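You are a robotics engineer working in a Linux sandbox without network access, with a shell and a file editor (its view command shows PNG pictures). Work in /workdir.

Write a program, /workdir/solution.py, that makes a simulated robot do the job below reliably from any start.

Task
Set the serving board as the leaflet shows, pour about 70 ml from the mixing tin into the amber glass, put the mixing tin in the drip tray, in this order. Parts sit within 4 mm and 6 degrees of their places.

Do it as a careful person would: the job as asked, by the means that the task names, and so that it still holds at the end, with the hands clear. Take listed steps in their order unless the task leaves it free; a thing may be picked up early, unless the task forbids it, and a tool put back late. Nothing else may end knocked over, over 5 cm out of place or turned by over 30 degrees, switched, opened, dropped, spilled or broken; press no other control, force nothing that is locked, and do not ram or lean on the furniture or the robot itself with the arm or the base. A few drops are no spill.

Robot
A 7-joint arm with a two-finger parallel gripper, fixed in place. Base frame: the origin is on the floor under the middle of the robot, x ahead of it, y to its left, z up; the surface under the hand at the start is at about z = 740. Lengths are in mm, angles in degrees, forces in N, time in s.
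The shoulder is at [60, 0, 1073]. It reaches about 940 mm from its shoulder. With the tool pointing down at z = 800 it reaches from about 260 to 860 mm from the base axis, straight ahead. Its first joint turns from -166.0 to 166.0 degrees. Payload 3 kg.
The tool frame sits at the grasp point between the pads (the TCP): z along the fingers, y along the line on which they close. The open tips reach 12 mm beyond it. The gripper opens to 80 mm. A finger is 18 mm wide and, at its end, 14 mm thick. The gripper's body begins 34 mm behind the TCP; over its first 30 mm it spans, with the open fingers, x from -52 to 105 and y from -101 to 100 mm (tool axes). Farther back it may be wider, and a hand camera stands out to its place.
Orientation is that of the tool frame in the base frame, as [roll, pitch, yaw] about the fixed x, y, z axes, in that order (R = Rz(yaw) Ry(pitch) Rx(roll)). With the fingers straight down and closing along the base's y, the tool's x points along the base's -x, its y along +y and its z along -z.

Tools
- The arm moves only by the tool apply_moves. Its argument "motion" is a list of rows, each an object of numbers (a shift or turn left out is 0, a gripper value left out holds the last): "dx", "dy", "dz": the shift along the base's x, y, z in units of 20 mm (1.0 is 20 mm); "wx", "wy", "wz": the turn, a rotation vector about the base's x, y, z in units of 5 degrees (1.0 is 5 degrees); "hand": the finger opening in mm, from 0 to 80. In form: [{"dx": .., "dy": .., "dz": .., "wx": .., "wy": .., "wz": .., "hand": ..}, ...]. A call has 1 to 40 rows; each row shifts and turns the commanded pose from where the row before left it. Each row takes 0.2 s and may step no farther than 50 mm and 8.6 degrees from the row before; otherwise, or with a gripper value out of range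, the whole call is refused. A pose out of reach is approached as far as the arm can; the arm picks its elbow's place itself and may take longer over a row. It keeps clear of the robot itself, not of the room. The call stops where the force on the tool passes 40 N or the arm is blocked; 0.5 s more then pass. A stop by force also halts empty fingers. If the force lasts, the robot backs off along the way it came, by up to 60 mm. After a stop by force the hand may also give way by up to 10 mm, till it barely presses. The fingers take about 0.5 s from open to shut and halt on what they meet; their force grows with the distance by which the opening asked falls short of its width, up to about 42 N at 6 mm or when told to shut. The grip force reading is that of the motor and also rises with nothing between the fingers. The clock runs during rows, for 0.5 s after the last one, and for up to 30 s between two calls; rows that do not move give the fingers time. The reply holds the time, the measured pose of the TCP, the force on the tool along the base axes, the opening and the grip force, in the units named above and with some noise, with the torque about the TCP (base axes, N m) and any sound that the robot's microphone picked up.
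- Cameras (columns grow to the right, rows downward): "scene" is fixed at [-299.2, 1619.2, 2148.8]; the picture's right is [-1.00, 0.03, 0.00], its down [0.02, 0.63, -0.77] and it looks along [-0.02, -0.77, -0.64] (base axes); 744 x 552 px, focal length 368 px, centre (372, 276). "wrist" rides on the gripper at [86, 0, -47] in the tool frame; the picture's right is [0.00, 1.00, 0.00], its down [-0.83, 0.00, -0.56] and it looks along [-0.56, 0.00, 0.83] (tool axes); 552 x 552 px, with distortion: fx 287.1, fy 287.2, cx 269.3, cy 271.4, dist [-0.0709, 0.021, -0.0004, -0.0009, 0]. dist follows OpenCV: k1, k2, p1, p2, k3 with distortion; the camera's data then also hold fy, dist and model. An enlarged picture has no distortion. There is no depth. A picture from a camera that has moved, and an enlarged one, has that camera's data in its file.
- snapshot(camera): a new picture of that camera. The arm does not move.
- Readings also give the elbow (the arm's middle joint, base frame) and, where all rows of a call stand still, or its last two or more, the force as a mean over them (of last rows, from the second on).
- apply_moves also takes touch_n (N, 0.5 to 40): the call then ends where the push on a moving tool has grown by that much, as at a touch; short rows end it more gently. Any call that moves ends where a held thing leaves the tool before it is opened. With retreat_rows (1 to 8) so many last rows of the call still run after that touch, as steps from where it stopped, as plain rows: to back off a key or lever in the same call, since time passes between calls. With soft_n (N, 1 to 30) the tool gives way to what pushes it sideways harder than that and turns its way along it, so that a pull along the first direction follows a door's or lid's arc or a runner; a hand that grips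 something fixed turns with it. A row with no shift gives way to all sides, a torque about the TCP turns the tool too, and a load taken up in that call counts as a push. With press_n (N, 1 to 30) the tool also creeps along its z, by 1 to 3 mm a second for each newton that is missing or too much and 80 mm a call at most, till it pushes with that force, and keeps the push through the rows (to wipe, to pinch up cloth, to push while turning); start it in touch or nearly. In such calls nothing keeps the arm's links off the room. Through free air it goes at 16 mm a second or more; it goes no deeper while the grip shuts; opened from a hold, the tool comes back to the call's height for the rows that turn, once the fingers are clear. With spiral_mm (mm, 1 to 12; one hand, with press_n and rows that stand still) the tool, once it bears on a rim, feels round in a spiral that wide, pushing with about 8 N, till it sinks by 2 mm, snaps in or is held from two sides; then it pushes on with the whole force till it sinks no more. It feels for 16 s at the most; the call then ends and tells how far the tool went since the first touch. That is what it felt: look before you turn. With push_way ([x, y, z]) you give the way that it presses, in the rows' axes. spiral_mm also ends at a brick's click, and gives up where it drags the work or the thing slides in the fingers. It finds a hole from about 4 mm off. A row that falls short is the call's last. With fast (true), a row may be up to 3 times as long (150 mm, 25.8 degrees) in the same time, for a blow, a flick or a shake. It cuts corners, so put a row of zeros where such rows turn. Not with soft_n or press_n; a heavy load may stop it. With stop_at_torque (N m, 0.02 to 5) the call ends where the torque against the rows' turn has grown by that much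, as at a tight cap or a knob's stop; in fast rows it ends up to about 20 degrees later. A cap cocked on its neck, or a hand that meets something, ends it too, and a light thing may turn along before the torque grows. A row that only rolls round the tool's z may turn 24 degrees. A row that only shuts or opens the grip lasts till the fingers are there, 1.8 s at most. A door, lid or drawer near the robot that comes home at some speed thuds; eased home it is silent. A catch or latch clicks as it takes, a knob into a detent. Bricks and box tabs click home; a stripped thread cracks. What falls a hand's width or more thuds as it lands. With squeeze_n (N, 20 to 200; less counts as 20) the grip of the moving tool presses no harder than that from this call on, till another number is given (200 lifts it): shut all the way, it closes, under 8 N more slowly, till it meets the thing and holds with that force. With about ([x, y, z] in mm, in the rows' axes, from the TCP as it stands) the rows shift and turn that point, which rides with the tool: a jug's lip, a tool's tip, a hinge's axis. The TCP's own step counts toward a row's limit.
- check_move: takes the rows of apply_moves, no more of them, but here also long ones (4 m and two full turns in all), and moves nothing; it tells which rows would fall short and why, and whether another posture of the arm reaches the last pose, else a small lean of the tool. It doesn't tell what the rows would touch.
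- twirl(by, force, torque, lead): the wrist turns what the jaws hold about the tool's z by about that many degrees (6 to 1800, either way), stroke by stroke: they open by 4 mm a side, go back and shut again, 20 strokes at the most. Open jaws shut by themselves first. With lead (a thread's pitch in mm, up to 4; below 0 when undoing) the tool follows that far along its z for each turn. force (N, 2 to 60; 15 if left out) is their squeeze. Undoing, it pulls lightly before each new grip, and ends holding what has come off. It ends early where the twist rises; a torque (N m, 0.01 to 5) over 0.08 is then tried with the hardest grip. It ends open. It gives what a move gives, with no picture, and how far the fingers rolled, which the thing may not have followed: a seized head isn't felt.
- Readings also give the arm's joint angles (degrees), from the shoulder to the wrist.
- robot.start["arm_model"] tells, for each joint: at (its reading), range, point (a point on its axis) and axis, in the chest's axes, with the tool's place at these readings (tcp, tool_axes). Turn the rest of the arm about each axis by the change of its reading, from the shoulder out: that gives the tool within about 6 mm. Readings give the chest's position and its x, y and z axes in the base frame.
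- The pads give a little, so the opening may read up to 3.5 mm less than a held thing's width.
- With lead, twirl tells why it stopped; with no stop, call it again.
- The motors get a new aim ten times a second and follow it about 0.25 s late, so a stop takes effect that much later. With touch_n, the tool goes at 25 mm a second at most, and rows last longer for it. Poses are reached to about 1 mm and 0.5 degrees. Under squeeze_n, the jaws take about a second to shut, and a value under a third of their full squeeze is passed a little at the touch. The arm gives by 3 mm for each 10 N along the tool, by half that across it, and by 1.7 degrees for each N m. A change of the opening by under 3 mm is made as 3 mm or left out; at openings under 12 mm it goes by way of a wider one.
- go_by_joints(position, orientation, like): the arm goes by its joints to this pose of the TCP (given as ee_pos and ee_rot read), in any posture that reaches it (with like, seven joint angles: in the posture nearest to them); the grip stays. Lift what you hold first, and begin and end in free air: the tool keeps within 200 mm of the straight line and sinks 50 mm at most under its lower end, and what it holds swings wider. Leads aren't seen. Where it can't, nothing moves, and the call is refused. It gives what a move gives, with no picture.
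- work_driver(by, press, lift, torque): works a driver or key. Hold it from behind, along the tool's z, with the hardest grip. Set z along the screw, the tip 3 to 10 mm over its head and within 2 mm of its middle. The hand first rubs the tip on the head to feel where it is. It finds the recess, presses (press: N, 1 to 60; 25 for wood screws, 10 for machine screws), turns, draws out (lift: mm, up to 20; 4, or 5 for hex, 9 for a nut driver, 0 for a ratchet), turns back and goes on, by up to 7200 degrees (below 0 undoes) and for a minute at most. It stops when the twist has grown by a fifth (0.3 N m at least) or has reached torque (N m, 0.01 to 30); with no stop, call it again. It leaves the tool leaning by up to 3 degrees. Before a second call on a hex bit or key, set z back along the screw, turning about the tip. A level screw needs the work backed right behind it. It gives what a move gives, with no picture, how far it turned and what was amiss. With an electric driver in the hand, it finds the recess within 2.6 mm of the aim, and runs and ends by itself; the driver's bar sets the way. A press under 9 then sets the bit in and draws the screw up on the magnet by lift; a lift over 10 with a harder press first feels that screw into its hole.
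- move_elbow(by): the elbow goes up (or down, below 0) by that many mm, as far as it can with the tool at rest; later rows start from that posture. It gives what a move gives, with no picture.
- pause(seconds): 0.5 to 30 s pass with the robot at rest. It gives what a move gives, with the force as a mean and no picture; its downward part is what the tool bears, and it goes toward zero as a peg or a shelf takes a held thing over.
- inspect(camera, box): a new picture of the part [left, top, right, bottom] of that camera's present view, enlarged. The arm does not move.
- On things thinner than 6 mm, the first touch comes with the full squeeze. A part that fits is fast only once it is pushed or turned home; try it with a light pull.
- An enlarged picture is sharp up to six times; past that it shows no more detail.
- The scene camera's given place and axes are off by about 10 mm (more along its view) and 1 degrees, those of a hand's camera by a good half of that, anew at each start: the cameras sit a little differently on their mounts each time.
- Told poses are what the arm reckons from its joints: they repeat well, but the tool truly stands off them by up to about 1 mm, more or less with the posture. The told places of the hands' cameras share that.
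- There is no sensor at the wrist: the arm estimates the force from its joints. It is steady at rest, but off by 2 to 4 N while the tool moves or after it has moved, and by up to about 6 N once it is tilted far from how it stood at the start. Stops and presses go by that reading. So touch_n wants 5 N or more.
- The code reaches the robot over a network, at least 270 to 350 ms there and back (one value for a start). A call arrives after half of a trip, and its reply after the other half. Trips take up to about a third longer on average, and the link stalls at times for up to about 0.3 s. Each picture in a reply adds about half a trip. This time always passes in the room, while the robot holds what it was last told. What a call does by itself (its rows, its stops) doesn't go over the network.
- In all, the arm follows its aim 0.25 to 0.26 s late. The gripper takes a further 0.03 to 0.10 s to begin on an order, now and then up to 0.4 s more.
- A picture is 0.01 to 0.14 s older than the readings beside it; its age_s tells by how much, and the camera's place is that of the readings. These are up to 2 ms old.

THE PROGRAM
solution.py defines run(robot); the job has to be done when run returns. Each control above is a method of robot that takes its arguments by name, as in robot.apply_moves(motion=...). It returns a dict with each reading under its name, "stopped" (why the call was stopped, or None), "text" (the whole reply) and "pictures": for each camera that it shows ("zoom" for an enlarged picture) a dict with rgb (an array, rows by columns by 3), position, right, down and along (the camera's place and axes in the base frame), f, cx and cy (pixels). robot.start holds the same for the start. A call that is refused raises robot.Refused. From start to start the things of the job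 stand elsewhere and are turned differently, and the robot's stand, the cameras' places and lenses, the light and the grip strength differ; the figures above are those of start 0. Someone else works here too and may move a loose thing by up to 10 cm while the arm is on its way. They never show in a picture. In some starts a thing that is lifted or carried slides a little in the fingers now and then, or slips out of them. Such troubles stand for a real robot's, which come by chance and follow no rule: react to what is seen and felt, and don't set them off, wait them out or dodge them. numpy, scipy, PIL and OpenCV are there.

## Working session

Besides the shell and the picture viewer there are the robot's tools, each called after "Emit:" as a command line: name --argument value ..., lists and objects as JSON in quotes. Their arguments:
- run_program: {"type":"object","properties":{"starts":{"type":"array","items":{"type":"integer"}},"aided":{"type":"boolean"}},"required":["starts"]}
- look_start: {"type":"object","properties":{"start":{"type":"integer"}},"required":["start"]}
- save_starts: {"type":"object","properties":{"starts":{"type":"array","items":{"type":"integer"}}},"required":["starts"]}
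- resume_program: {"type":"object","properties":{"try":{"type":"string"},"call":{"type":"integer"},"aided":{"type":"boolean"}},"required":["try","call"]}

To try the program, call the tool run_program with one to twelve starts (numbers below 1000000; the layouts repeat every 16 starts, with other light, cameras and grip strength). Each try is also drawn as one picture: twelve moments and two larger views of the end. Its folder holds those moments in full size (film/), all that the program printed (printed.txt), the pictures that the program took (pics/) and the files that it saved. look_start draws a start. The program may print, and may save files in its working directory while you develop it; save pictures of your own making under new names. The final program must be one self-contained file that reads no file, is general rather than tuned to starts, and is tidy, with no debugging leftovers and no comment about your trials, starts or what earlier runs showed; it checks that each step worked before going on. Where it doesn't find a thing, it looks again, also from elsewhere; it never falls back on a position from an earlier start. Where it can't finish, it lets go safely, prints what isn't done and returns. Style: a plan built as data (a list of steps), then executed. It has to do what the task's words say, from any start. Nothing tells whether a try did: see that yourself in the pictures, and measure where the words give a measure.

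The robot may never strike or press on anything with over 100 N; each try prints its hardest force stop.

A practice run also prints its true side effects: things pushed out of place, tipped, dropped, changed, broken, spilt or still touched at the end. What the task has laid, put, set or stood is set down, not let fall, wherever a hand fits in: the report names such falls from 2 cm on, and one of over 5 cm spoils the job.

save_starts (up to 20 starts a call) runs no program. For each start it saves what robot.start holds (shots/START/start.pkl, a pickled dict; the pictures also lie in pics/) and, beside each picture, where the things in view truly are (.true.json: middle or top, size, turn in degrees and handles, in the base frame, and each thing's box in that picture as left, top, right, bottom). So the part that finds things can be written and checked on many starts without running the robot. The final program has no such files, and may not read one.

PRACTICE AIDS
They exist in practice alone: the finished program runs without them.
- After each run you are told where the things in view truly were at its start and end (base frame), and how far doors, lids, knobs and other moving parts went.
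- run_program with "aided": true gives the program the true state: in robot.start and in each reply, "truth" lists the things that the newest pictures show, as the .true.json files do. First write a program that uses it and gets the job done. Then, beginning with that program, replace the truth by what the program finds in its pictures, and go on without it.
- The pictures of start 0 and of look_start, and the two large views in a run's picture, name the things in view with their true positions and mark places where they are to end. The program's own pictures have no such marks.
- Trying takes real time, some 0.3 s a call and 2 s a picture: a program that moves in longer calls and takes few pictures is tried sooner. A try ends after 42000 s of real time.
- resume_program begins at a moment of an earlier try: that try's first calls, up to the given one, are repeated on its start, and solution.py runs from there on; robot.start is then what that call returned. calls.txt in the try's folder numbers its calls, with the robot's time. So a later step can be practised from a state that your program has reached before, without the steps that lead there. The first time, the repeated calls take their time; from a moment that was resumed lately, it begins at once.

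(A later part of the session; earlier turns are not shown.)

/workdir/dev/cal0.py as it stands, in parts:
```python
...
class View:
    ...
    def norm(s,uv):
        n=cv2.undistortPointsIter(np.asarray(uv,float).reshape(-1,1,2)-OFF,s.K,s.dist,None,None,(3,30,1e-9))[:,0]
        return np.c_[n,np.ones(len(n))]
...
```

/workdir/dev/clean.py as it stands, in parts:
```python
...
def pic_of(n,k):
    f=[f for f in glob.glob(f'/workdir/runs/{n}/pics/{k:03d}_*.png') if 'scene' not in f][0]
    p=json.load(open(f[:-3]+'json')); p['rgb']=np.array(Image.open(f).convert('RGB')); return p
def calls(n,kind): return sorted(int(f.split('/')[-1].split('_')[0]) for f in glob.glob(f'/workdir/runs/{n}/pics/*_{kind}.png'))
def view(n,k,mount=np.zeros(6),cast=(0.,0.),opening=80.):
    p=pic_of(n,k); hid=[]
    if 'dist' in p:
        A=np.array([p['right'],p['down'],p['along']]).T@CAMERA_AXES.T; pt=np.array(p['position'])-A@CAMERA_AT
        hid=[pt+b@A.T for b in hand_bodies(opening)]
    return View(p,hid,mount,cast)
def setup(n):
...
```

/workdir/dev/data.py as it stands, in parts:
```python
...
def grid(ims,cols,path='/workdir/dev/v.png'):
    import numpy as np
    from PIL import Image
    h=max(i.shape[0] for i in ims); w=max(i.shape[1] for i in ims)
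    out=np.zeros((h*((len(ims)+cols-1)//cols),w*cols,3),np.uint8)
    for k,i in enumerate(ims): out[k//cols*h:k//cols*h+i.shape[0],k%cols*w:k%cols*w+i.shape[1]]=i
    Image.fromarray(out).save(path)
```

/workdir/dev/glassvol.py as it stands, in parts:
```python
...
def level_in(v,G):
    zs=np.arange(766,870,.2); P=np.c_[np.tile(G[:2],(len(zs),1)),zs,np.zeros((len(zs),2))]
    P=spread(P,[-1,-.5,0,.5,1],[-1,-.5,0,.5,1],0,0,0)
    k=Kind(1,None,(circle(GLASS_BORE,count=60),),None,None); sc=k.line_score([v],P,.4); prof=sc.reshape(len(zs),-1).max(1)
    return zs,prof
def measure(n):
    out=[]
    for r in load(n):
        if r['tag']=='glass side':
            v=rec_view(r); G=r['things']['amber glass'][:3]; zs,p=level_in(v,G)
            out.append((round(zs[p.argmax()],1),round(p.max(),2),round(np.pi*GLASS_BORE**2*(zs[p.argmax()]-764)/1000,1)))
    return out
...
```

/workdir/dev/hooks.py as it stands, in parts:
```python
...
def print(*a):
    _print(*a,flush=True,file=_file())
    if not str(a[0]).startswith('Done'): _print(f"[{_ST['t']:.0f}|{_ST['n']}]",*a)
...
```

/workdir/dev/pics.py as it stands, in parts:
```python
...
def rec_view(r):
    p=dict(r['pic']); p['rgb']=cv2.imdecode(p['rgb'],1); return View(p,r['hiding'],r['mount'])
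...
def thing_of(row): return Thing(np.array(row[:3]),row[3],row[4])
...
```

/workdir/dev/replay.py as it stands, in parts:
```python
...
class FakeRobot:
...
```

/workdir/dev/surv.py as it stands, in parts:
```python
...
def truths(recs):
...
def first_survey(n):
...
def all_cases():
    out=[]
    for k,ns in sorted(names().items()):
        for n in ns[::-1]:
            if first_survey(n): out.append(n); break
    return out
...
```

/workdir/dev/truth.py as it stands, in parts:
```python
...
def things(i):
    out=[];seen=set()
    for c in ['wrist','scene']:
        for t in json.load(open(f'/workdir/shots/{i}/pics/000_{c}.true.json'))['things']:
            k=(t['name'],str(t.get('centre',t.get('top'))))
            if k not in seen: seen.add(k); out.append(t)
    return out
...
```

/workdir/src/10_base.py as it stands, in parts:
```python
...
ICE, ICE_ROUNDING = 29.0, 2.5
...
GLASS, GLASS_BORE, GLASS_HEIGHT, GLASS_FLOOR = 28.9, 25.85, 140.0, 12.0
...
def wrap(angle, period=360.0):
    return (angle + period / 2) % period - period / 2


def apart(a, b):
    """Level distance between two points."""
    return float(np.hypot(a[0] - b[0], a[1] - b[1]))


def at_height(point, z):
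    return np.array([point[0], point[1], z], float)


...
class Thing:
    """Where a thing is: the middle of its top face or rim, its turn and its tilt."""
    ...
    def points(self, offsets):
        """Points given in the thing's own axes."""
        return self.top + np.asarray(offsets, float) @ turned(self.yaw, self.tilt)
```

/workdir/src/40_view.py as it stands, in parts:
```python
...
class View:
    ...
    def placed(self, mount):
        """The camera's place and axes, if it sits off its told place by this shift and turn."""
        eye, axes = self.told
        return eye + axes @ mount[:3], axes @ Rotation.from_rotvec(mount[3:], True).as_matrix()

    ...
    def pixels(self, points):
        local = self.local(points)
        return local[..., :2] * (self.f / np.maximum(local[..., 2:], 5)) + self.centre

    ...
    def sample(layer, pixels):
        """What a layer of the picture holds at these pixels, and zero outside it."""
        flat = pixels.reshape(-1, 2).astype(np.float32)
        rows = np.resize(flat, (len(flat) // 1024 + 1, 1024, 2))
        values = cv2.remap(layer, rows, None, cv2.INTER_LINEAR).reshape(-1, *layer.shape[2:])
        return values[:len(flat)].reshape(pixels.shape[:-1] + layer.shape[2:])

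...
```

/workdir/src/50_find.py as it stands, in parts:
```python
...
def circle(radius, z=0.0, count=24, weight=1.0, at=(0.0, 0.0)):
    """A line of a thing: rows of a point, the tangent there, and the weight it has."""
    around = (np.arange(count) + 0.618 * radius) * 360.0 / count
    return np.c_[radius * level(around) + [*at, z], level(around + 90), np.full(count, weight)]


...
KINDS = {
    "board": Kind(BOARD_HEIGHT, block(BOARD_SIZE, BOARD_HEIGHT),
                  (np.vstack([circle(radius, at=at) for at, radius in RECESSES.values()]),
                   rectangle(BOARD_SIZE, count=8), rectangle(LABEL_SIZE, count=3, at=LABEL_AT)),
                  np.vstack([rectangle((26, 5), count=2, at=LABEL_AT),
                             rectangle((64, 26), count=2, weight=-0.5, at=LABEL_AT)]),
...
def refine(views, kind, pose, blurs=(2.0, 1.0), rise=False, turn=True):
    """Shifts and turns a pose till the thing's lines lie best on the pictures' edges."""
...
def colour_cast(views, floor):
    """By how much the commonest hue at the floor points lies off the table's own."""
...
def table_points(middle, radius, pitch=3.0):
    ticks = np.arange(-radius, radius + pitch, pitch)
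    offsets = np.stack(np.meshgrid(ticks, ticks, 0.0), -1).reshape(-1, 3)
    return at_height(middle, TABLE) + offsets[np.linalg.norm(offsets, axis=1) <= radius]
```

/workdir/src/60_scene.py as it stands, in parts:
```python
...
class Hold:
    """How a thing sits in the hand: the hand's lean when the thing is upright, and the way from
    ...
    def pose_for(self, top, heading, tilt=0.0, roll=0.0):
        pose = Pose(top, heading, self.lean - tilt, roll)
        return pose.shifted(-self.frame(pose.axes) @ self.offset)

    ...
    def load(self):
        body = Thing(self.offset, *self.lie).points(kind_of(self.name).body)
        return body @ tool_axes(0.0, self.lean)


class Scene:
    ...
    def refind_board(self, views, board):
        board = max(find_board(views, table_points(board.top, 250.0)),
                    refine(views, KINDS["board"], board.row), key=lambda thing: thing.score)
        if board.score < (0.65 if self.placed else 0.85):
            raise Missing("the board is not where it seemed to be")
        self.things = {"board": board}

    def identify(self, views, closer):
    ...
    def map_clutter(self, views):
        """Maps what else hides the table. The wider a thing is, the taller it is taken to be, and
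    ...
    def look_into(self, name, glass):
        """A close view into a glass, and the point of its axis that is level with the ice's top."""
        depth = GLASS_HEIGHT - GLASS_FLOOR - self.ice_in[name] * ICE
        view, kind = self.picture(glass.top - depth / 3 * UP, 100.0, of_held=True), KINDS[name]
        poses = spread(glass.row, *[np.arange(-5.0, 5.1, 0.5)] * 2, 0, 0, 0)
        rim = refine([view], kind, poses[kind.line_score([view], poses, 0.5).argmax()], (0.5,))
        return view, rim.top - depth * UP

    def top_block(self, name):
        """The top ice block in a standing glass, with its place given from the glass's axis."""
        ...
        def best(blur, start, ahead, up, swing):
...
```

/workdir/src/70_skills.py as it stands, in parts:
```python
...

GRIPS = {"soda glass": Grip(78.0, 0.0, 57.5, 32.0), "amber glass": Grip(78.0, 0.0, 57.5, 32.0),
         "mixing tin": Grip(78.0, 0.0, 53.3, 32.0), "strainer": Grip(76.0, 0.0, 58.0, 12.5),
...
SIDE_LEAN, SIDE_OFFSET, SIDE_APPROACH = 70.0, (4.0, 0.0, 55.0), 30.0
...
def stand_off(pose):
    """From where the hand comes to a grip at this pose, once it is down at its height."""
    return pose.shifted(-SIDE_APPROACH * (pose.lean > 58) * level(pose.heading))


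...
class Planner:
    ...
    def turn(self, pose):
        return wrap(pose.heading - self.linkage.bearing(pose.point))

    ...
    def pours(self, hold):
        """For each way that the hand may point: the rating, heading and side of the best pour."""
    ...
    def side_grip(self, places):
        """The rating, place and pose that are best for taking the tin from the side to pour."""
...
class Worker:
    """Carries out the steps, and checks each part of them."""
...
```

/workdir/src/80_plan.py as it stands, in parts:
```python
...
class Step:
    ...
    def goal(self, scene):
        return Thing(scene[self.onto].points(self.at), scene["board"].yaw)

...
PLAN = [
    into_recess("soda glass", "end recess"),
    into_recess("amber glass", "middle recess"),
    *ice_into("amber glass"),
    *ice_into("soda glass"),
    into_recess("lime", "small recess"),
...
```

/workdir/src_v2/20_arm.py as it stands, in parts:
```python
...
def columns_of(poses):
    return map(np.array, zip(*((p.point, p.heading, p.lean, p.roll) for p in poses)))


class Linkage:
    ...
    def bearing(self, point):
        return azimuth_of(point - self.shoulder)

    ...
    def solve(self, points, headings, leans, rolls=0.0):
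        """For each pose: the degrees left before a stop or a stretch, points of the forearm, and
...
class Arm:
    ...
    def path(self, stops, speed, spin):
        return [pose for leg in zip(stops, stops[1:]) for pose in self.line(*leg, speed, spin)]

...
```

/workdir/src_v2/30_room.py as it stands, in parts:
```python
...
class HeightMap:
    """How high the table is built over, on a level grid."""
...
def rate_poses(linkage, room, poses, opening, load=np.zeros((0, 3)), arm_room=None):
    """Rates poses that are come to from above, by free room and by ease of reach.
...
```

```bash
cd /workdir/dev; cat pics.py | head -30; cat mk.sh; ls ../src; cat > direct.py <<'E'
from surv import *
def build(n):
    S=first_survey(n); V=[rec_view(r) for r in S]; T,ice=truths(S)
    w=Worker(FakeRobot(n)); s=w.scene; b=T['board']
    s.cast=colour_cast(V,table_points(b['centre'],300.))
    for v in V: v.cast=s.cast
    s.refind_board(V,Thing(at_height(b['centre'],764.),b['yaw']))
    s.identify(V,[]); s.map_clutter(V)
    return dict(things=s.things,clutter=s.clutter,table=s.table)
def ready(n):
    f=f'/workdir/dev/cache/{n}.scene'
    if not os.path.exists(f):
        d=build(n); pickle.dump(dict(things={k:t.row for k,t in d['things'].items()},heights=d['clutter'].heights.astype(np.uint16),corner=d['clutter'].corner,table=d['table']),open(f,'wb'))
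    d=pickle.load(open(f,'rb')); w=Worker(FakeRobot(n)); s=w.scene
    s.things={k:thing_of(r) for k,r in d['things'].items() if not k.startswith('ice b')}
    s.clutter=HeightMap(d['corner']+620); s.clutter.heights=d['heights'].astype(np.float32); s.table=d['table']
    for st in PLAN[:-2]:
        if st.skill==Worker.put: s.things[st.name]=st.goal(s); s.placed[st.name]=st
    return w
def cases():
    C={}
    for n in all_cases(): C.setdefault(int(n.split('start')[1])%16,[]).append(n)
    return [n for k in sorted(C) for n in C[k][-2:]]
def one(n):
    w=ready(n); s=w.scene; p=w.planner; L=p.linkage
    hold=Hold('mixing tin',SIDE_LEAN,np.array(SIDE_OFFSET)); goal=PLAN[-1].goal(s)
    r,_,_,pose=p.side_grip([s['mixing tin']]); pours=p.pours(hold)
    turns=np.arange(-180,180,15.); poses=[hold.pose_for(goal.top,L.bearing(goal.top)+t) for t in turns]
    room=s.room('mixing tin','drip tray')
    rating=np.minimum(rate_poses(L,room,poses,78.),rate_poses(L,room,[stand_off(q) for q in poses],78.))
    ease=L.solve(*columns_of(poses))[0]
    return f"{n} L{int(n.split('start')[1])%16} reach {apart(goal.top,L.shoulder):.0f} grip {r:.0f} turn {p.turn(pose):.0f} pours {pours[-1][0]:.0f}/{pours[1][0]:.0f}\n   rate "+' '.join(f'{x:4.0f}' for x in np.maximum(rating,-99))+'\n   ease '+' '.join(f'{x:4.0f}' for x in ease)
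if __name__=='__main__':
    from multiprocessing import Pool
    cv2.setNumThreads(1)
    print('        '+' '.join(f'{x:4.0f}' for x in np.arange(-180,180,15.)))
    with Pool(2) as P: print('\n'.join(P.map(one,cases(),1)))
E
time python direct.py
```

```text
import sys; sys.path.insert(0,'/workdir/dev')
from lib import *
def rec_view(r):
    p=dict(r['pic']); p['rgb']=cv2.imdecode(p['rgb'],1); return View(p,r['hiding'],r['mount'])
def draw(v,thing,kind,col):
    im=v.rgb
    for u in v.pixels(thing.points(np.vstack(kind.lines)[:,:3])): cv2.circle(im,(int(round(u[0]*4)),int(round(u[1]*4))),6,col,-1,cv2.LINE_AA,2)
def thing_of(row): return Thing(np.array(row[:3]),row[3],row[4])
if __name__=='__main__':
    ims=[]
    for a in sys.argv[1:]:
        n,ns=a.split(':'); log=load(n)
        for r in log:
            if str(r['n']) in ns.split(',') or r['tag'] in ns.split(','):
                v=rec_view(r); v.rgb=v.rgb.copy(); v.rgb[v.clear==0]//=2
                if r['hold'] and r['tag']=='check_hold': draw(v,thing_of(r['hold'][3]),kind_of(r['hold'][0]),(255,0,255))
                im=cv2.resize(v.rgb,(400,400),interpolation=cv2.INTER_AREA); cv2.putText(im,f"{n[4:]} {r['n']} {r['tag']}",(4,14),0,.5,(0,255,255)); ims.append(im)
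    grid(ims[:16],4); print(len(ims))
#!/bin/bash
# mk.sh            -> clean solution ; mk.sh 'range(12)' [extra.py] -> with hooks
cd /workdir; cat src/*.py > solution.py
if [ -n "$1" ]; then cat dev/hooks.py $2 >> solution.py; echo "STEPS=list($1)" >> solution.py; fi
python -m py_compile solution.py && wc -l solution.py
10_base.py
20_arm.py
30_room.py
40_view.py
50_find.py
55_liquid.py
60_scene.py
70_skills.py
80_plan.py
        -180 -165 -150 -135 -120 -105  -90  -75  -60  -45  -30  -15    0   15   30   45   60   75   90  105  120  135  150  165
039_start0 L0 reach 739 grip 15 turn -75 pours 17/20
   rate  -99  -99  -99  -99  -99  -99  -63  -58  -46  -69  -42  -70  -89  -99  -99   -2   -7  -34  -29  -99  -99  -99  -99  -99
   ease  -90  -90  -90  -90  -90  -90   13   37   44   46   37  -42  -53  -42 -130   46   44   37   13  -90  -90  -90  -90  -90
041_start64 L0 reach 738 grip 15 turn -75 pours 17/20
   rate  -99  -99  -99  -99  -99  -99  -64  -58  -46  -69  -41  -70  -89  -99  -99   -2   -7  -34  -32  -99  -99  -99  -99  -99
   ease  -90  -90  -90  -90  -90  -90   14   37   44   46   37  -42  -53  -42 -130   46   44   37   14  -90  -90  -90  -90  -90
040_start49 L1 reach 605 grip 11 turn -105 pours 17/20
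   rate  -99  -99  -99  -99  -38  -53  -66  -39  -60    5   15  -92  -99  -99  -99  -17  -17  -17  -17  -37  -54  -99  -99  -99
   ease  -90  -90  -90  -90   28   43   50   56   58   52   32  -58  -72  -58 -142   52   58   56   50   43   28  -90  -90  -90
043_start113 L1 reach 607 grip 11 turn -105 pours 17/20
   rate  -99  -99  -99  -99  -37  -53  -66  -39  -60    5   15  -92  -99  -99  -99  -17  -17  -17  -17  -35  -50  -99  -99  -99
   ease  -90  -90  -90  -90   27   43   50   55   58   52   32  -58  -72  -58 -141   52   58   55   50   43   27  -90  -90  -90
039_start2 L2 reach 578 grip -2 turn 70 pours 18/20
   rate  -99  -99  -99  -99  -60  -63  -44  -55   -6   12   15  -97  -99  -99  -99  -13  -17  -15  -10  -30  -62  -99  -99  -99
   ease  -90  -90  -90   20   39   47   53   59   53   47   31  -61  -76  -61 -143   47   53   59   53   47   39   20  -90  -90
030_start34 L2 reach 579 grip -6 turn -75 pours 18/20
   rate  -99  -99  -99  -99  -60  -64  -44  -56   -6   12   15  -97  -99  -99  -99  -13  -17  -13  -10  -46  -64  -99  -99  -99
   ease  -90  -90  -90   20   38   47   53   58   53   47   31  -61  -75  -61 -143   47   53   58   53   47   38   20  -90  -90
017_start3 L3 reach 805 grip -51 turn -45 pours 17/20
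   rate  -99  -99  -99  -99  -99  -99  -99  -57  -55  -70  -38  -56  -74  -99  -99    1    5   -8  -99  -99  -99  -99  -99  -99
   ease  -90  -90  -90  -90  -90  -90  -90    2   29   39   31  -32  -42  -32 -120   39   29    2  -90  -90  -90  -90  -90  -90
012_start19 L3 reach 804 grip -50 turn -45 pours 17/20
   rate  -99  -99  -99  -99  -99  -99  -99  -56  -55  -71  -38  -57  -74  -99  -99    1    5   -8  -99  -99  -99  -99  -99  -99
   ease  -90  -90  -90  -90  -90  -90  -90    4   30   39   31  -32  -43  -32 -120   39   30    4  -90  -90  -90  -90  -90  -90
012_start20 L4 reach 678 grip 15 turn -45 pours 18/20
   rate  -99  -99  -99  -99  -99  -59  -62  -24  -57   -6   16  -81  -99  -99  -99  -17  -17  -17  -34  -38  -99  -99  -99  -99
   ease  -90  -90  -90  -90  -90   17   39   47   52   49   35  -50  -62  -50 -136   49   52   47   39   17  -90  -90  -90  -90
030_start36 L4 reach 679 grip 15 turn -45 pours 18/20
   rate  -99  -99  -99  -99  -99  -60  -62  -26  -57   -6   16  -81  -99  -99  -99  -17  -17  -17  -36  -38  -99  -99  -99  -99
   ease  -90  -90  -90  -90  -90   17   39   47   52   49   35  -50  -62  -50 -136   49   52   47   39   17  -90  -90  -90  -90
039_start5 L5 reach 794 grip 1 turn 70 pours 19/20
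   rate  -99  -99  -99  -99  -99  -99  -99  -73  -46  -54    0  -59  -77  -99  -99   -2   -8  -39  -99  -99  -99  -99  -99  -99
   ease  -90  -90  -90  -90  -90  -90  -90   12   34   40   32  -34  -44  -34 -122   40   34   12  -90  -90  -90  -90  -90  -90
017_start21 L5 reach 795 grip 1 turn 70 pours 19/20
   rate  -99  -99  -99  -99  -99  -99  -99  -73  -46  -56    1  -58  -76  -99  -99   -2   -8  -39  -99  -99  -99  -99  -99  -99
   ease  -90  -90  -90  -90  -90  -90  -90   11   33   40   32  -34  -44  -34 -122   40   33   11  -90  -90  -90  -90  -90  -90
010_start22 L6 reach 666 grip 0 turn 70 pours 16/20
   rate  -99  -99  -99  -99  -99  -25  -44  -72  -41  -68  -20  -83  -99  -99  -99    6   -9   -9  -10  -39  -99  -99  -99  -99
   ease  -90  -90  -90  -90  -90   24   41   48   54   50   34  -51  -63  -51 -137   50   54   48   41   23  -90  -90  -90  -90
012_start38 L6 reach 664 grip 0 turn 70 pours 16/20
   rate  -99  -99  -99  -99  -99  -25  -46  -71  -41  -68  -20  -83  -99  -99  -99    8   -9   -9  -10  -38  -99  -99  -99  -99
   ease  -90  -90  -90  -90  -90   24   42   49   54   50   34  -52  -64  -51 -137   50   54   49   42   24  -90  -90  -90  -90
041_start71 L7 reach 679 grip 14 turn -45 pours 16/20
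   rate  -99  -99  -99  -99  -99  -31  -35  -74  -27  -57    8  -80  -99  -99  -99  -17  -17  -29  -35  -59  -99  -99  -99  -99
   ease  -90  -90  -90  -90  -90   16   39   47   52   49   35  -50  -61  -50 -136   49   52   47   39   16  -90  -90  -90  -90
041_start87 L7 reach 675 grip 14 turn -45 pours 16/20
   rate  -99  -99  -99  -99  -99  -31  -38  -74  -30  -57   10  -81  -99  -99  -99  -17  -17  -29  -33  -62  -99  -99  -99  -99
   ease  -90  -90  -90  -90  -90   19   40   47   53   50   35  -50  -62  -50 -136   50   53   47   40   19  -90  -90  -90  -90
041_start88 L8 reach 673 grip 8 turn 85 pours 18/11
   rate  -99  -99  -99  -99  -99  -29  -43  -37  -41  -24   14  -81  -99  -99  -99  -17  -17  -29  -33  -68  -99  -99  -99  -99
   ease  -90  -90  -90  -90  -90   20   40   47   53   50   35  -50  -62  -50 -137   50   53   47   40   20  -90  -90  -90  -90
043_start120 L8 reach 672 grip 6 turn 85 pours 18/11
   rate  -99  -99  -99  -99  -99  -28  -43  -35  -41  -24   14  -82  -99  -99  -99  -17  -17  -29  -33  -69  -99  -99  -99  -99
   ease  -90  -90  -90  -90  -90   20   40   48   53   50   35  -50  -62  -50 -137   50   53   48   40   20  -90  -90  -90  -90
040_start57 L9 reach 812 grip 12 turn -60 pours 15/20
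   rate  -99  -99  -99  -99  -99  -99  -99  -99  -56  -68  -30  -84  -81  -99  -99  -17  -17  -99  -99  -99  -99  -99  -99  -99
   ease  -90  -90  -90  -90  -90  -90  -90  -90   27   37   30  -31  -41  -31 -118   37   27  -90  -90  -90  -90  -90  -90  -90
043_start121 L9 reach 810 grip 12 turn -60 pours 15/20
   rate  -99  -99  -99  -99  -99  -99  -99  -99  -55  -69  -31  -84  -80  -99  -99  -17  -17  -99  -99  -99  -99  -99  -99  -99
   ease  -90  -90  -90  -90  -90  -90  -90  -90   27   38   30  -31  -41  -31 -119   38   27  -90  -90  -90  -90  -90  -90  -90
041_start90 L10 reach 645 grip 15 turn 85 pours 19/19
   rate  -99  -99  -99  -99  -99  -64  -72  -51  -55  -55  -16  -86  -99  -99  -99  -17  -17  -17  -22  -30  -99  -99  -99  -99
   ease  -90  -90  -90  -90    2   33   45   51   56   51   33  -54  -66  -54 -139   51   56   51   45   33    2  -90  -90  -90
043_start122 L10 reach 646 grip 15 turn 85 pours 19/19
   rate  -99  -99  -99  -99  -99  -64  -73  -51  -56  -55  -16  -86  -99  -99  -99  -17  -17  -17  -19  -29  -99  -99  -99  -99
   ease  -90  -90  -90  -90   -1   32   44   51   56   51   33  -54  -66  -54 -139   51   56   51   44   32   -1  -90  -90  -90
030_start43 L11 reach 586 grip 13 turn 70 pours 14/20
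   rate  -99  -99  -99  -99  -54   -9  -50  -55  -43  -54   14  -95  -99  -99  -99  -17  -17  -17  -23  -38  -60  -99  -99  -99
   ease  -90  -90  -90   16   36   46   52   58   54   48   32  -61  -74  -61 -143   48   54   58   52   46   36   16  -90  -90
043_start123 L11 reach 589 grip 12 turn 70 pours 14/20
   rate  -99  -99  -99  -99  -54   -9  -48  -56  -41  -54   12  -95  -99  -99  -99  -17  -17  -17  -29  -38  -65  -99  -99  -99
   ease  -90  -90  -90   13   35   45   52   57   55   49   32  -60  -74  -60 -143   49   55   57   52   45   35   13  -90  -90
040_start60 L12 reach 653 grip -21 turn 70 pours 17/20
   rate  -99  -99  -99  -99  -99  -44  -76  -35  -71  -15    5  -85  -99  -99  -99  -15  -17  -13  -14  -31  -99  -99  -99  -99
   ease  -90  -90  -90  -90  -90   29   43   50   55   51   34  -53  -65  -53 -138   51   55   50   43   29  -90  -90  -90  -90
043_start124 L12 reach 655 grip -21 turn 70 pours 17/20
   rate  -99  -99  -99  -99  -99  -41  -77  -37  -71  -16    5  -84  -99  -99  -99  -12  -17  -13  -12  -29  -99  -99  -99  -99
   ease  -90  -90  -90  -90  -90   28   43   50   55   51   34  -52  -65  -53 -138   51   55   50   43   28  -90  -90  -90  -90
040_start61 L13 reach 709 grip 14 turn -45 pours 17/20
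   rate  -99  -99  -99  -99  -99  -99  -82  -38  -71  -15   14  -75  -95  -99  -99  -17  -17  -30  -33  -99  -99  -99  -99  -99
   ease  -90  -90  -90  -90  -90  -90   29   42   48   48   37  -46  -57  -46 -133   48   48   42   29  -90  -90  -90  -90  -90
043_start125 L13 reach 709 grip 14 turn -45 pours 17/20
   rate  -99  -99  -99  -99  -99  -99  -82  -38  -71  -16   14  -75  -95  -99  -99  -17  -17  -32  -33  -99  -99  -99  -99  -99
   ease  -90  -90  -90  -90  -90  -90   29   42   48   48   37  -46  -57  -46 -133   48   48   42   29  -90  -90  -90  -90  -90
041_start78 L14 reach 724 grip 7 turn 70 pours 17/20
   rate  -99  -99  -99  -99  -99  -99  -59  -74  -44  -56    5  -73  -92  -99  -99  -17  -17  -38  -39  -99  -99  -99  -99  -99
   ease  -90  -90  -90  -90  -90  -90   22   40   46   47   38  -44  -55  -44 -132   47   46   40   22  -90  -90  -90  -90  -90
041_start94 L14 reach 725 grip 7 turn 70 pours 17/20
   rate  -99  -99  -99  -99  -99  -99  -56  -77  -41  -58    4  -72  -92  -99  -99  -17  -19  -37  -44  -99  -99  -99  -99  -99
   ease  -90  -90  -90  -90  -90  -90   21   40   46   47   38  -44  -55  -44 -131   47   46   40   21  -90  -90  -90  -90  -90
040_start63 L15 reach 761 grip 15 turn -60 pours 20/-12
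   rate  -99  -99  -99  -99  -99  -99  -99  -84  -38  -69  -67  -65  -84  -99  -99  -17  -13  -29  -99  -99  -99  -99  -99  -99
   ease  -90  -90  -90  -90  -90  -90  -90   29   41   45   35  -39  -50  -39 -127   45   41   29  -90  -90  -90  -90  -90  -90
043_start127 L15 reach 761 grip 15 turn -60 pours 20/-12
   rate  -99  -99  -99  -99  -99  -99  -99  -84  -38  -70  -67  -66  -84  -99  -99  -17  -13  -29  -99  -99  -99  -99  -99  -99
   ease  -90  -90  -90  -90  -90  -90  -90   29   41   45   35  -39  -50  -39 -127   45   41   29  -90  -90  -90  -90  -90  -90
real	4m53.307s
user	9m37.911s
sys	0m1.650s
```

```bash
cd /workdir/dev; cat glassvol.py; cat > tops.py <<'E'
from clean import *
R={'044_start128':((645,160),(639,258),-86),'044_start129':((314,488),(243,557),-44),'044_start130':((234,559),(165,630),-45),'044_start131':((370,598),(298,666),-44),
'044_start132':((318,531),(248,604),-45),'044_start133':((285,635),(211,702),-42),'044_start138':((400,485),(341,404),54),'044_start141':((355,551),(278,615),-40),
'045_start134':((339,453),(275,530),-49),'045_start135':((327,469),(258,542),-45),'045_start136':((248,430),(318,498),-136),'045_start137':((579,194),(505,259),-41),
'045_start139':((307,402),(231,468),-41),'045_start140':((320,517),(247,584),-43),'045_start142':((372,514),(298,583),-44),'045_start143':((343,559),(417,490),137)}
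def last_top(n,xy):
    ks=[]
    for k in calls(n,'zoom'):
        p=json.load(open(f'/workdir/runs/{n}/pics/{k:03d}_zoom.json'))
        if apart(p['position'],xy)<8 and 985<p['position'][2]<1045: ks.append(k)
    return ks[-1]
def one(n):
    m,c,b=setup(n); out=[]
    for which,name in ((0,'amber glass'),(1,'soda glass')):
        xy,yaw=R[n][which],R[n][2]; k=last_top(n,xy); v=view(n,k,m,c)
        w=Worker(FakeRobot(n)); s=w.scene; s.things[name]=Thing(at_height(xy,892.)); s.ice_in[name]=3; s.picture=lambda *a,**kw: v
        blk=s.top_block(name); _,mid=s.look_into(name,s[name])
        g=np.stack(np.meshgrid(np.arange(-30,30,.22),np.arange(30,-30,-.22),0.),-1)[:,:,0]
        im=np.clip(v.sample(v.rgb,v.pixels(Thing(mid,yaw).points(g))),0,255).astype(np.uint8).copy()
        for sx in (-1,1):
            for sy in (-1,1): cv2.drawMarker(im,(int(136+sx*14.5/.22),int(136+sy*14.5/.22)),(0,255,255),cv2.MARKER_CROSS,9,1)
        cv2.putText(im,f'{n[9:]} {np.linalg.norm(blk.top):.1f}mm {wrap(blk.yaw-yaw,90):.0f}deg',(4,14),0,.5,(0,255,255)); out.append(im)
    return out
if __name__=='__main__':
    from multiprocessing import Pool
    cv2.setNumThreads(1)
    with Pool(2) as P: O=P.map(one,list(R),1)
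    grid([o[0] for o in O]+[o[1] for n,o in zip(R,O) if n[9:] in('130','132','140','141')],5)
E
time python tops.py
```

```text
import sys; sys.path.insert(0,'/workdir/dev')
from pics import *
def level_in(v,G):
    zs=np.arange(766,870,.2); P=np.c_[np.tile(G[:2],(len(zs),1)),zs,np.zeros((len(zs),2))]
    P=spread(P,[-1,-.5,0,.5,1],[-1,-.5,0,.5,1],0,0,0)
    k=Kind(1,None,(circle(GLASS_BORE,count=60),),None,None); sc=k.line_score([v],P,.4); prof=sc.reshape(len(zs),-1).max(1)
    return zs,prof
def measure(n):
    out=[]
    for r in load(n):
        if r['tag']=='glass side':
            v=rec_view(r); G=r['things']['amber glass'][:3]; zs,p=level_in(v,G)
            out.append((round(zs[p.argmax()],1),round(p.max(),2),round(np.pi*GLASS_BORE**2*(zs[p.argmax()]-764)/1000,1)))
    return out
if __name__=='__main__':
    for n in sys.argv[1:]: print(n,[tuple(map(float,x)) for x in measure(n)])multiprocessing.pool.RemoteTraceback: 
"""
Traceback (most recent call last):
  File "/workdir/dev/tops.py", line 15, in one
    xy,yaw=R[n][which],R[n][2]; k=last_top(n,xy); v=view(n,k,m,c)
                                  ~~~~~~~~^^^^^^
  File "/workdir/dev/tops.py", line 11, in last_top
    return ks[-1]
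           ~~^^^^
IndexError: list index out of range
"""

The above exception was the direct cause of the following exception:

Traceback (most recent call last):
  File "/workdir/dev/tops.py", line 27, in <module>
    with Pool(2) as P: O=P.map(one,list(R),1)
                         ~~~~~^^^^^^^^^^^^^^^
IndexError: list index out of range

real	0m39.029s
user	1m9.854s
sys	0m2.538s
```

View /workdir/dev/v.png

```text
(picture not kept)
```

```bash
cd /workdir/dev; python - <<'E'
from clean import *
print(np.round(pic_of('044_start128',464)['position']))
E
sed -i "s/985<p\['position'\]\[2\]<1045/915<p['position'][2]<1000/" tops.py; time python tops.py
```

```text
[ 636.  260. 1010.]multiprocessing.pool.RemoteTraceback: 
"""
Traceback (most recent call last):
  File "/workdir/dev/tops.py", line 15, in one
    xy,yaw=R[n][which],R[n][2]; k=last_top(n,xy); v=view(n,k,m,c)
                                  ~~~~~~~~^^^^^^
  File "/workdir/dev/tops.py", line 11, in last_top
    return ks[-1]
           ~~^^^^
IndexError: list index out of range
"""

The above exception was the direct cause of the following exception:

Traceback (most recent call last):
  File "/workdir/dev/tops.py", line 27, in <module>
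    with Pool(2) as P: O=P.map(one,list(R),1)
                         ~~~~~^^^^^^^^^^^^^^^
IndexError: list index out of range

real	0m0.455s
user	0m0.619s
sys	0m0.066s
```

```bash
cd /workdir/dev; python - <<'E'
from tops import *
for n in R:
    o=[]
    for xy in R[n][:2]:
        P=[(k,json.load(open(f'/workdir/runs/{n}/pics/{k:03d}_zoom.json'))['position']) for k in calls(n,'zoom')]
        o.append([(k,round(apart(p,xy)),round(p[2])) for k,p in P if apart(p,xy)<14 and p[2]<1060][-2:])
    print(n,o)
E
```

```text
044_start128 [[(246, 6, 1011), (277, 3, 1011)], [(412, 4, 1010), (464, 4, 1010)]]
044_start129 [[(321, 5, 1023), (368, 8, 1010)], [(451, 5, 1010), (507, 6, 1010)]]
044_start130 [[(390, 1, 1010), (439, 3, 1010)], [(606, 3, 1010), (656, 4, 1010)]]
044_start131 [[(164, 5, 1010), (197, 6, 1010)], [(421, 5, 1010), (452, 5, 1011)]]
044_start132 [[(176, 2, 1010), (204, 1, 1010)], [(320, 2, 1011), (347, 2, 1011)]]
044_start133 [[(268, 5, 1011), (317, 3, 1010)], [(378, 3, 1010), (461, 3, 1010)]]
044_start138 [[(235, 4, 1010), (267, 4, 1010)], [(328, 4, 1010), (354, 4, 1010)]]
044_start141 [[(235, 5, 1011), (280, 6, 1010)], [(563, 5, 1010), (611, 4, 1010)]]
045_start134 [[(200, 9, 1010), (254, 9, 1010)], [(391, 6, 1010), (436, 8, 1010)]]
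045_start135 [[(370, 7, 1010), (399, 5, 1023)], [(605, 6, 1010), (632, 6, 1010)]]
045_start136 [[(260, 7, 1010), (294, 7, 1010)], [(484, 10, 1010), (540, 8, 1010)]]
045_start137 [[(237, 8, 1010), (283, 8, 1010)], [(420, 7, 1011), (449, 9, 1010)]]
045_start139 [[(162, 6, 1010), (194, 4, 1010)], [(353, 6, 1010), (382, 6, 1009)]]
045_start140 [[(288, 6, 1010), (346, 6, 1009)], [(559, 5, 1010), (588, 5, 1010)]]
045_start142 [[(250, 5, 1010), (300, 6, 1010)], [(409, 5, 1010), (438, 5, 1011)]]
045_start143 [[(164, 8, 1010), (196, 8, 1010)], [(417, 8, 1011), (445, 7, 1009)]]
```

```bash
cd /workdir/dev; sed -i "s/<8 and 915<p\['position'\]\[2\]<1000/<14 and p['position'][2]<1060/" tops.py; time python tops.py
```

```text
real	0m6.470s
user	0m10.840s
sys	0m0.413s
```

View /workdir/dev/v.png

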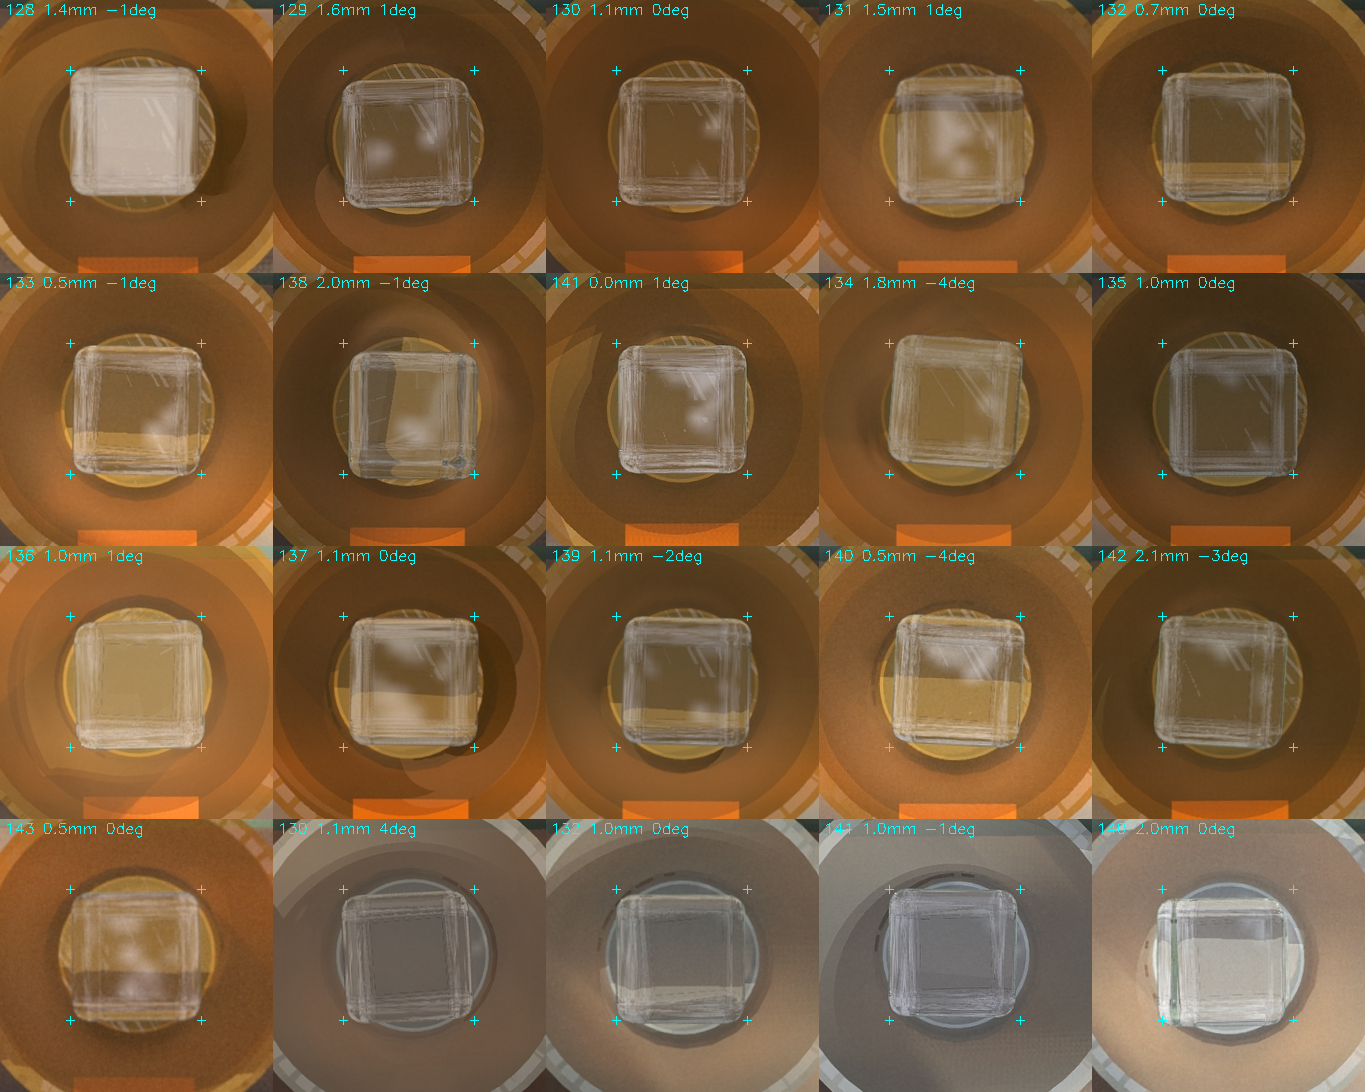

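```bash
cd /workdir/dev; cat > lvl.py <<'E'
from tops import *
from glassvol import level_in
def last_views(n):
    m,c,b=setup(n); G=np.array([*R[n][0],892.]); best=[]
    L=calls(n,'wrist')+calls(n,'zoom'); top=max(L)
    lim=top-(150 if '136' in n else 45)
    # pictures after the pour only: the two zooms taken after the last pause come first
    for k in sorted(L)[::-1]:
        if k<lim: break
        v=view(n,k,m,c); pts=G+np.vstack([circle(GLASS_BORE,z)[:,:3] for z in (-60,-80)])
        shown=v.sample(v.clear,v.pixels(pts)).mean(); d=v.eye-G
        if shown>.9 and np.hypot(*d[:2])>90: best.append((k,v))
        if len(best)>=2: break
    out=[]
    for k,v in best:
        zs,p=level_in(v,G); ok=(zs>790)&(zs<845); z=zs[ok][p[ok].argmax()]
        A=np.pi*GLASS_BORE**2-ICE**2*0.985
        out.append((k,round(float(z),1),round(float(p[ok].max()),2),round(float(A*(z-764)/1000))))
    return n,out
if __name__=='__main__':
    from multiprocessing import Pool
    cv2.setNumThreads(1)
    with Pool(2) as P:
        for r in P.map(last_views,list(R),1): print(r)
    n='045_start134'; m,c,b=setup(n); goal=Thing(np.array([319,462,764.]),-49).points([93,10,11.5]); ims=[]
    ks=[k for k in calls(n,'zoom') if apart(pic_of(n,k)['position'],goal)<16]; print(ks)
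    v=view(n,ks[-1],m,c); f=refine([v],KINDS['lime'],Thing(goal).row,(2.,1.,.5)); print('lime off',apart(f.top,goal),f.score)
    grid([cv2.resize(pic_of(n,k)['rgb'],(450,450),interpolation=cv2.INTER_AREA) for k in (ks[-1],calls(n,'wrist')[-1],calls(n,'wrist')[-2])],3)
E
time python lvl.py
```

```text
('044_start128', [(595, 807.6, 0.18, 55), (590, 838.2, 0.29, 94)])
('044_start129', [(585, 838.8, 0.31, 95), (584, 839.0, 0.32, 95)])
('044_start130', [])
('044_start131', [(584, 795.4, 0.2, 40), (567, 813.4, 0.48, 63)])
('044_start132', [(485, 838.4, 0.05, 95), (478, 821.0, 0.37, 72)])
('044_start133', [(599, 821.4, 0.32, 73), (594, 790.0, 0.09, 33)])
('044_start138', [(472, 821.6, 0.41, 73), (453, 816.0, 0.59, 66)])
('044_start141', [(714, 821.4, 0.55, 73)])
('045_start134', [])
('045_start135', [(753, 820.0, 0.45, 71), (751, 816.4, 0.5, 67)])
('045_start136', [(761, 844.8, 0.29, 103), (759, 816.8, 0.45, 67)])
('045_start137', [(566, 810.0, 0.08, 58), (564, 804.6, 0.12, 52)])
('045_start139', [(517, 820.2, 0.44, 71), (515, 799.8, 0.17, 45)])
('045_start140', [])
('045_start142', [(572, 818.0, 0.16, 69), (561, 820.4, 0.55, 72)])
('045_start143', [(563, 844.0, 0.21, 102), (561, 790.2, 0.07, 33)])
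[125, 158, 191, 464, 465]
lime off 1.0077822185373186 1.4456759691238403
real	0m4.850s
user	0m6.736s
sys	0m0.483s
```

View /workdir/dev/v.png

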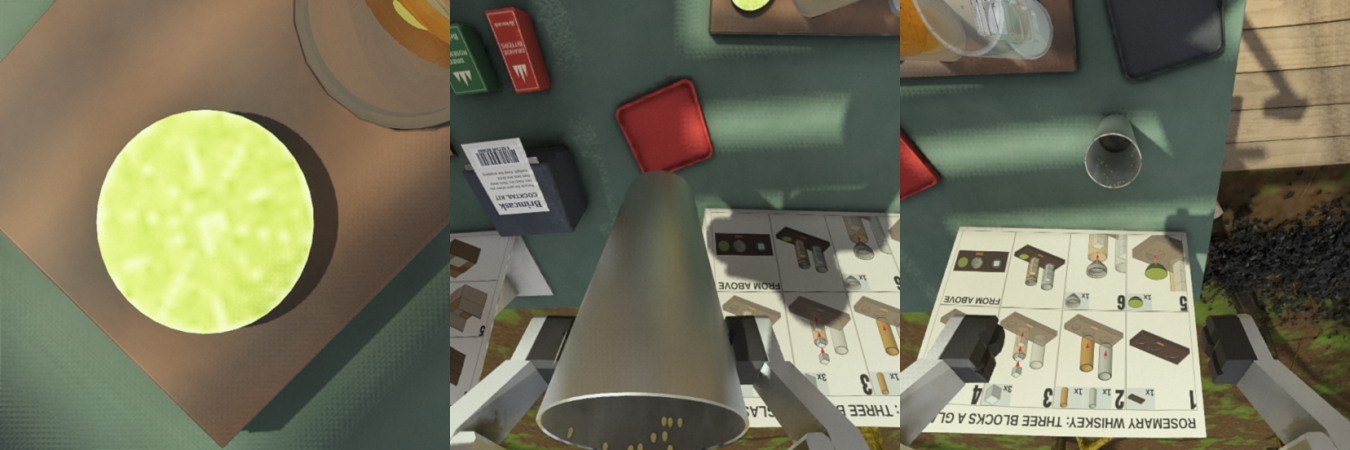

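```bash
cd /workdir; md5sum solution.py runs/044_start128/solution.py runs/045_start143/solution.py; grep -nE "open\(|pickle|truth|import os|savez|imwrite|STEPS|TODO" solution.py; grep -nE "^\s*#" solution.py | grep -v -- '-----' | cut -c1-150; awk 'length>100' solution.py | wc -l; grep -c "held thing left" runs/044_*/printed.txt runs/045_*/printed.txt | tr '\n' ' '
```

```text
d971e1a7e5009fe7a57dcbe902e4e93f  solution.py
d971e1a7e5009fe7a57dcbe902e4e93f  runs/044_start128/solution.py
d971e1a7e5009fe7a57dcbe902e4e93f  runs/045_start143/solution.py
17:# The parts
30:# Round things are given by their radii and heights.
100:# The arm
108:# Balls that hold the forearm: their places from the wrist along its two axes, and their radii.
357:# Room for the hand
453:# Pictures
554:# The edges of a wide open pad that the camera sees: both ends, and the way out of the pad.
616:# Finding things
734:# Hues are log(red / green) and log(green / blue), followed by the spread of each.
873:# The liquid in the tin
920:# Keeping track of the table
923:# Places of the camera round the board: outward, leftward, turn and lean of the hand.
1242:# Taking, setting down and pouring
1264:# A glass is rocked by this angle. Ice that is askew by no more than the second angle comes square,
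1265:# and lies this far from the middle.
1267:# Ice begins to slide at a stop from about this many mm a row, and each mm of its way takes so many
1268:# more.
1271:# The lip stays this far short of the strainer's middle, the tin this far over its rim, and this
1272:# much liquid stays in the tin over what a level surface at the lip would leave.
1791:# The plan
0
runs/044_start128/printed.txt:1 runs/044_start129/printed.txt:0 runs/044_start130/printed.txt:3 runs/044_start131/printed.txt:0 runs/044_start132/printed.txt:1 runs/044_start133/printed.txt:1 runs/044_start138/printed.txt:0 runs/044_start141/printed.txt:0 runs/045_start134/printed.txt:0 runs/045_start135/printed.txt:2 runs/045_start136/printed.txt:5 runs/045_start137/printed.txt:0 runs/045_start139/printed.txt:0 runs/045_start140/printed.txt:1 runs/045_start142/printed.txt:0 runs/045_start143/printed.txt:0 
```

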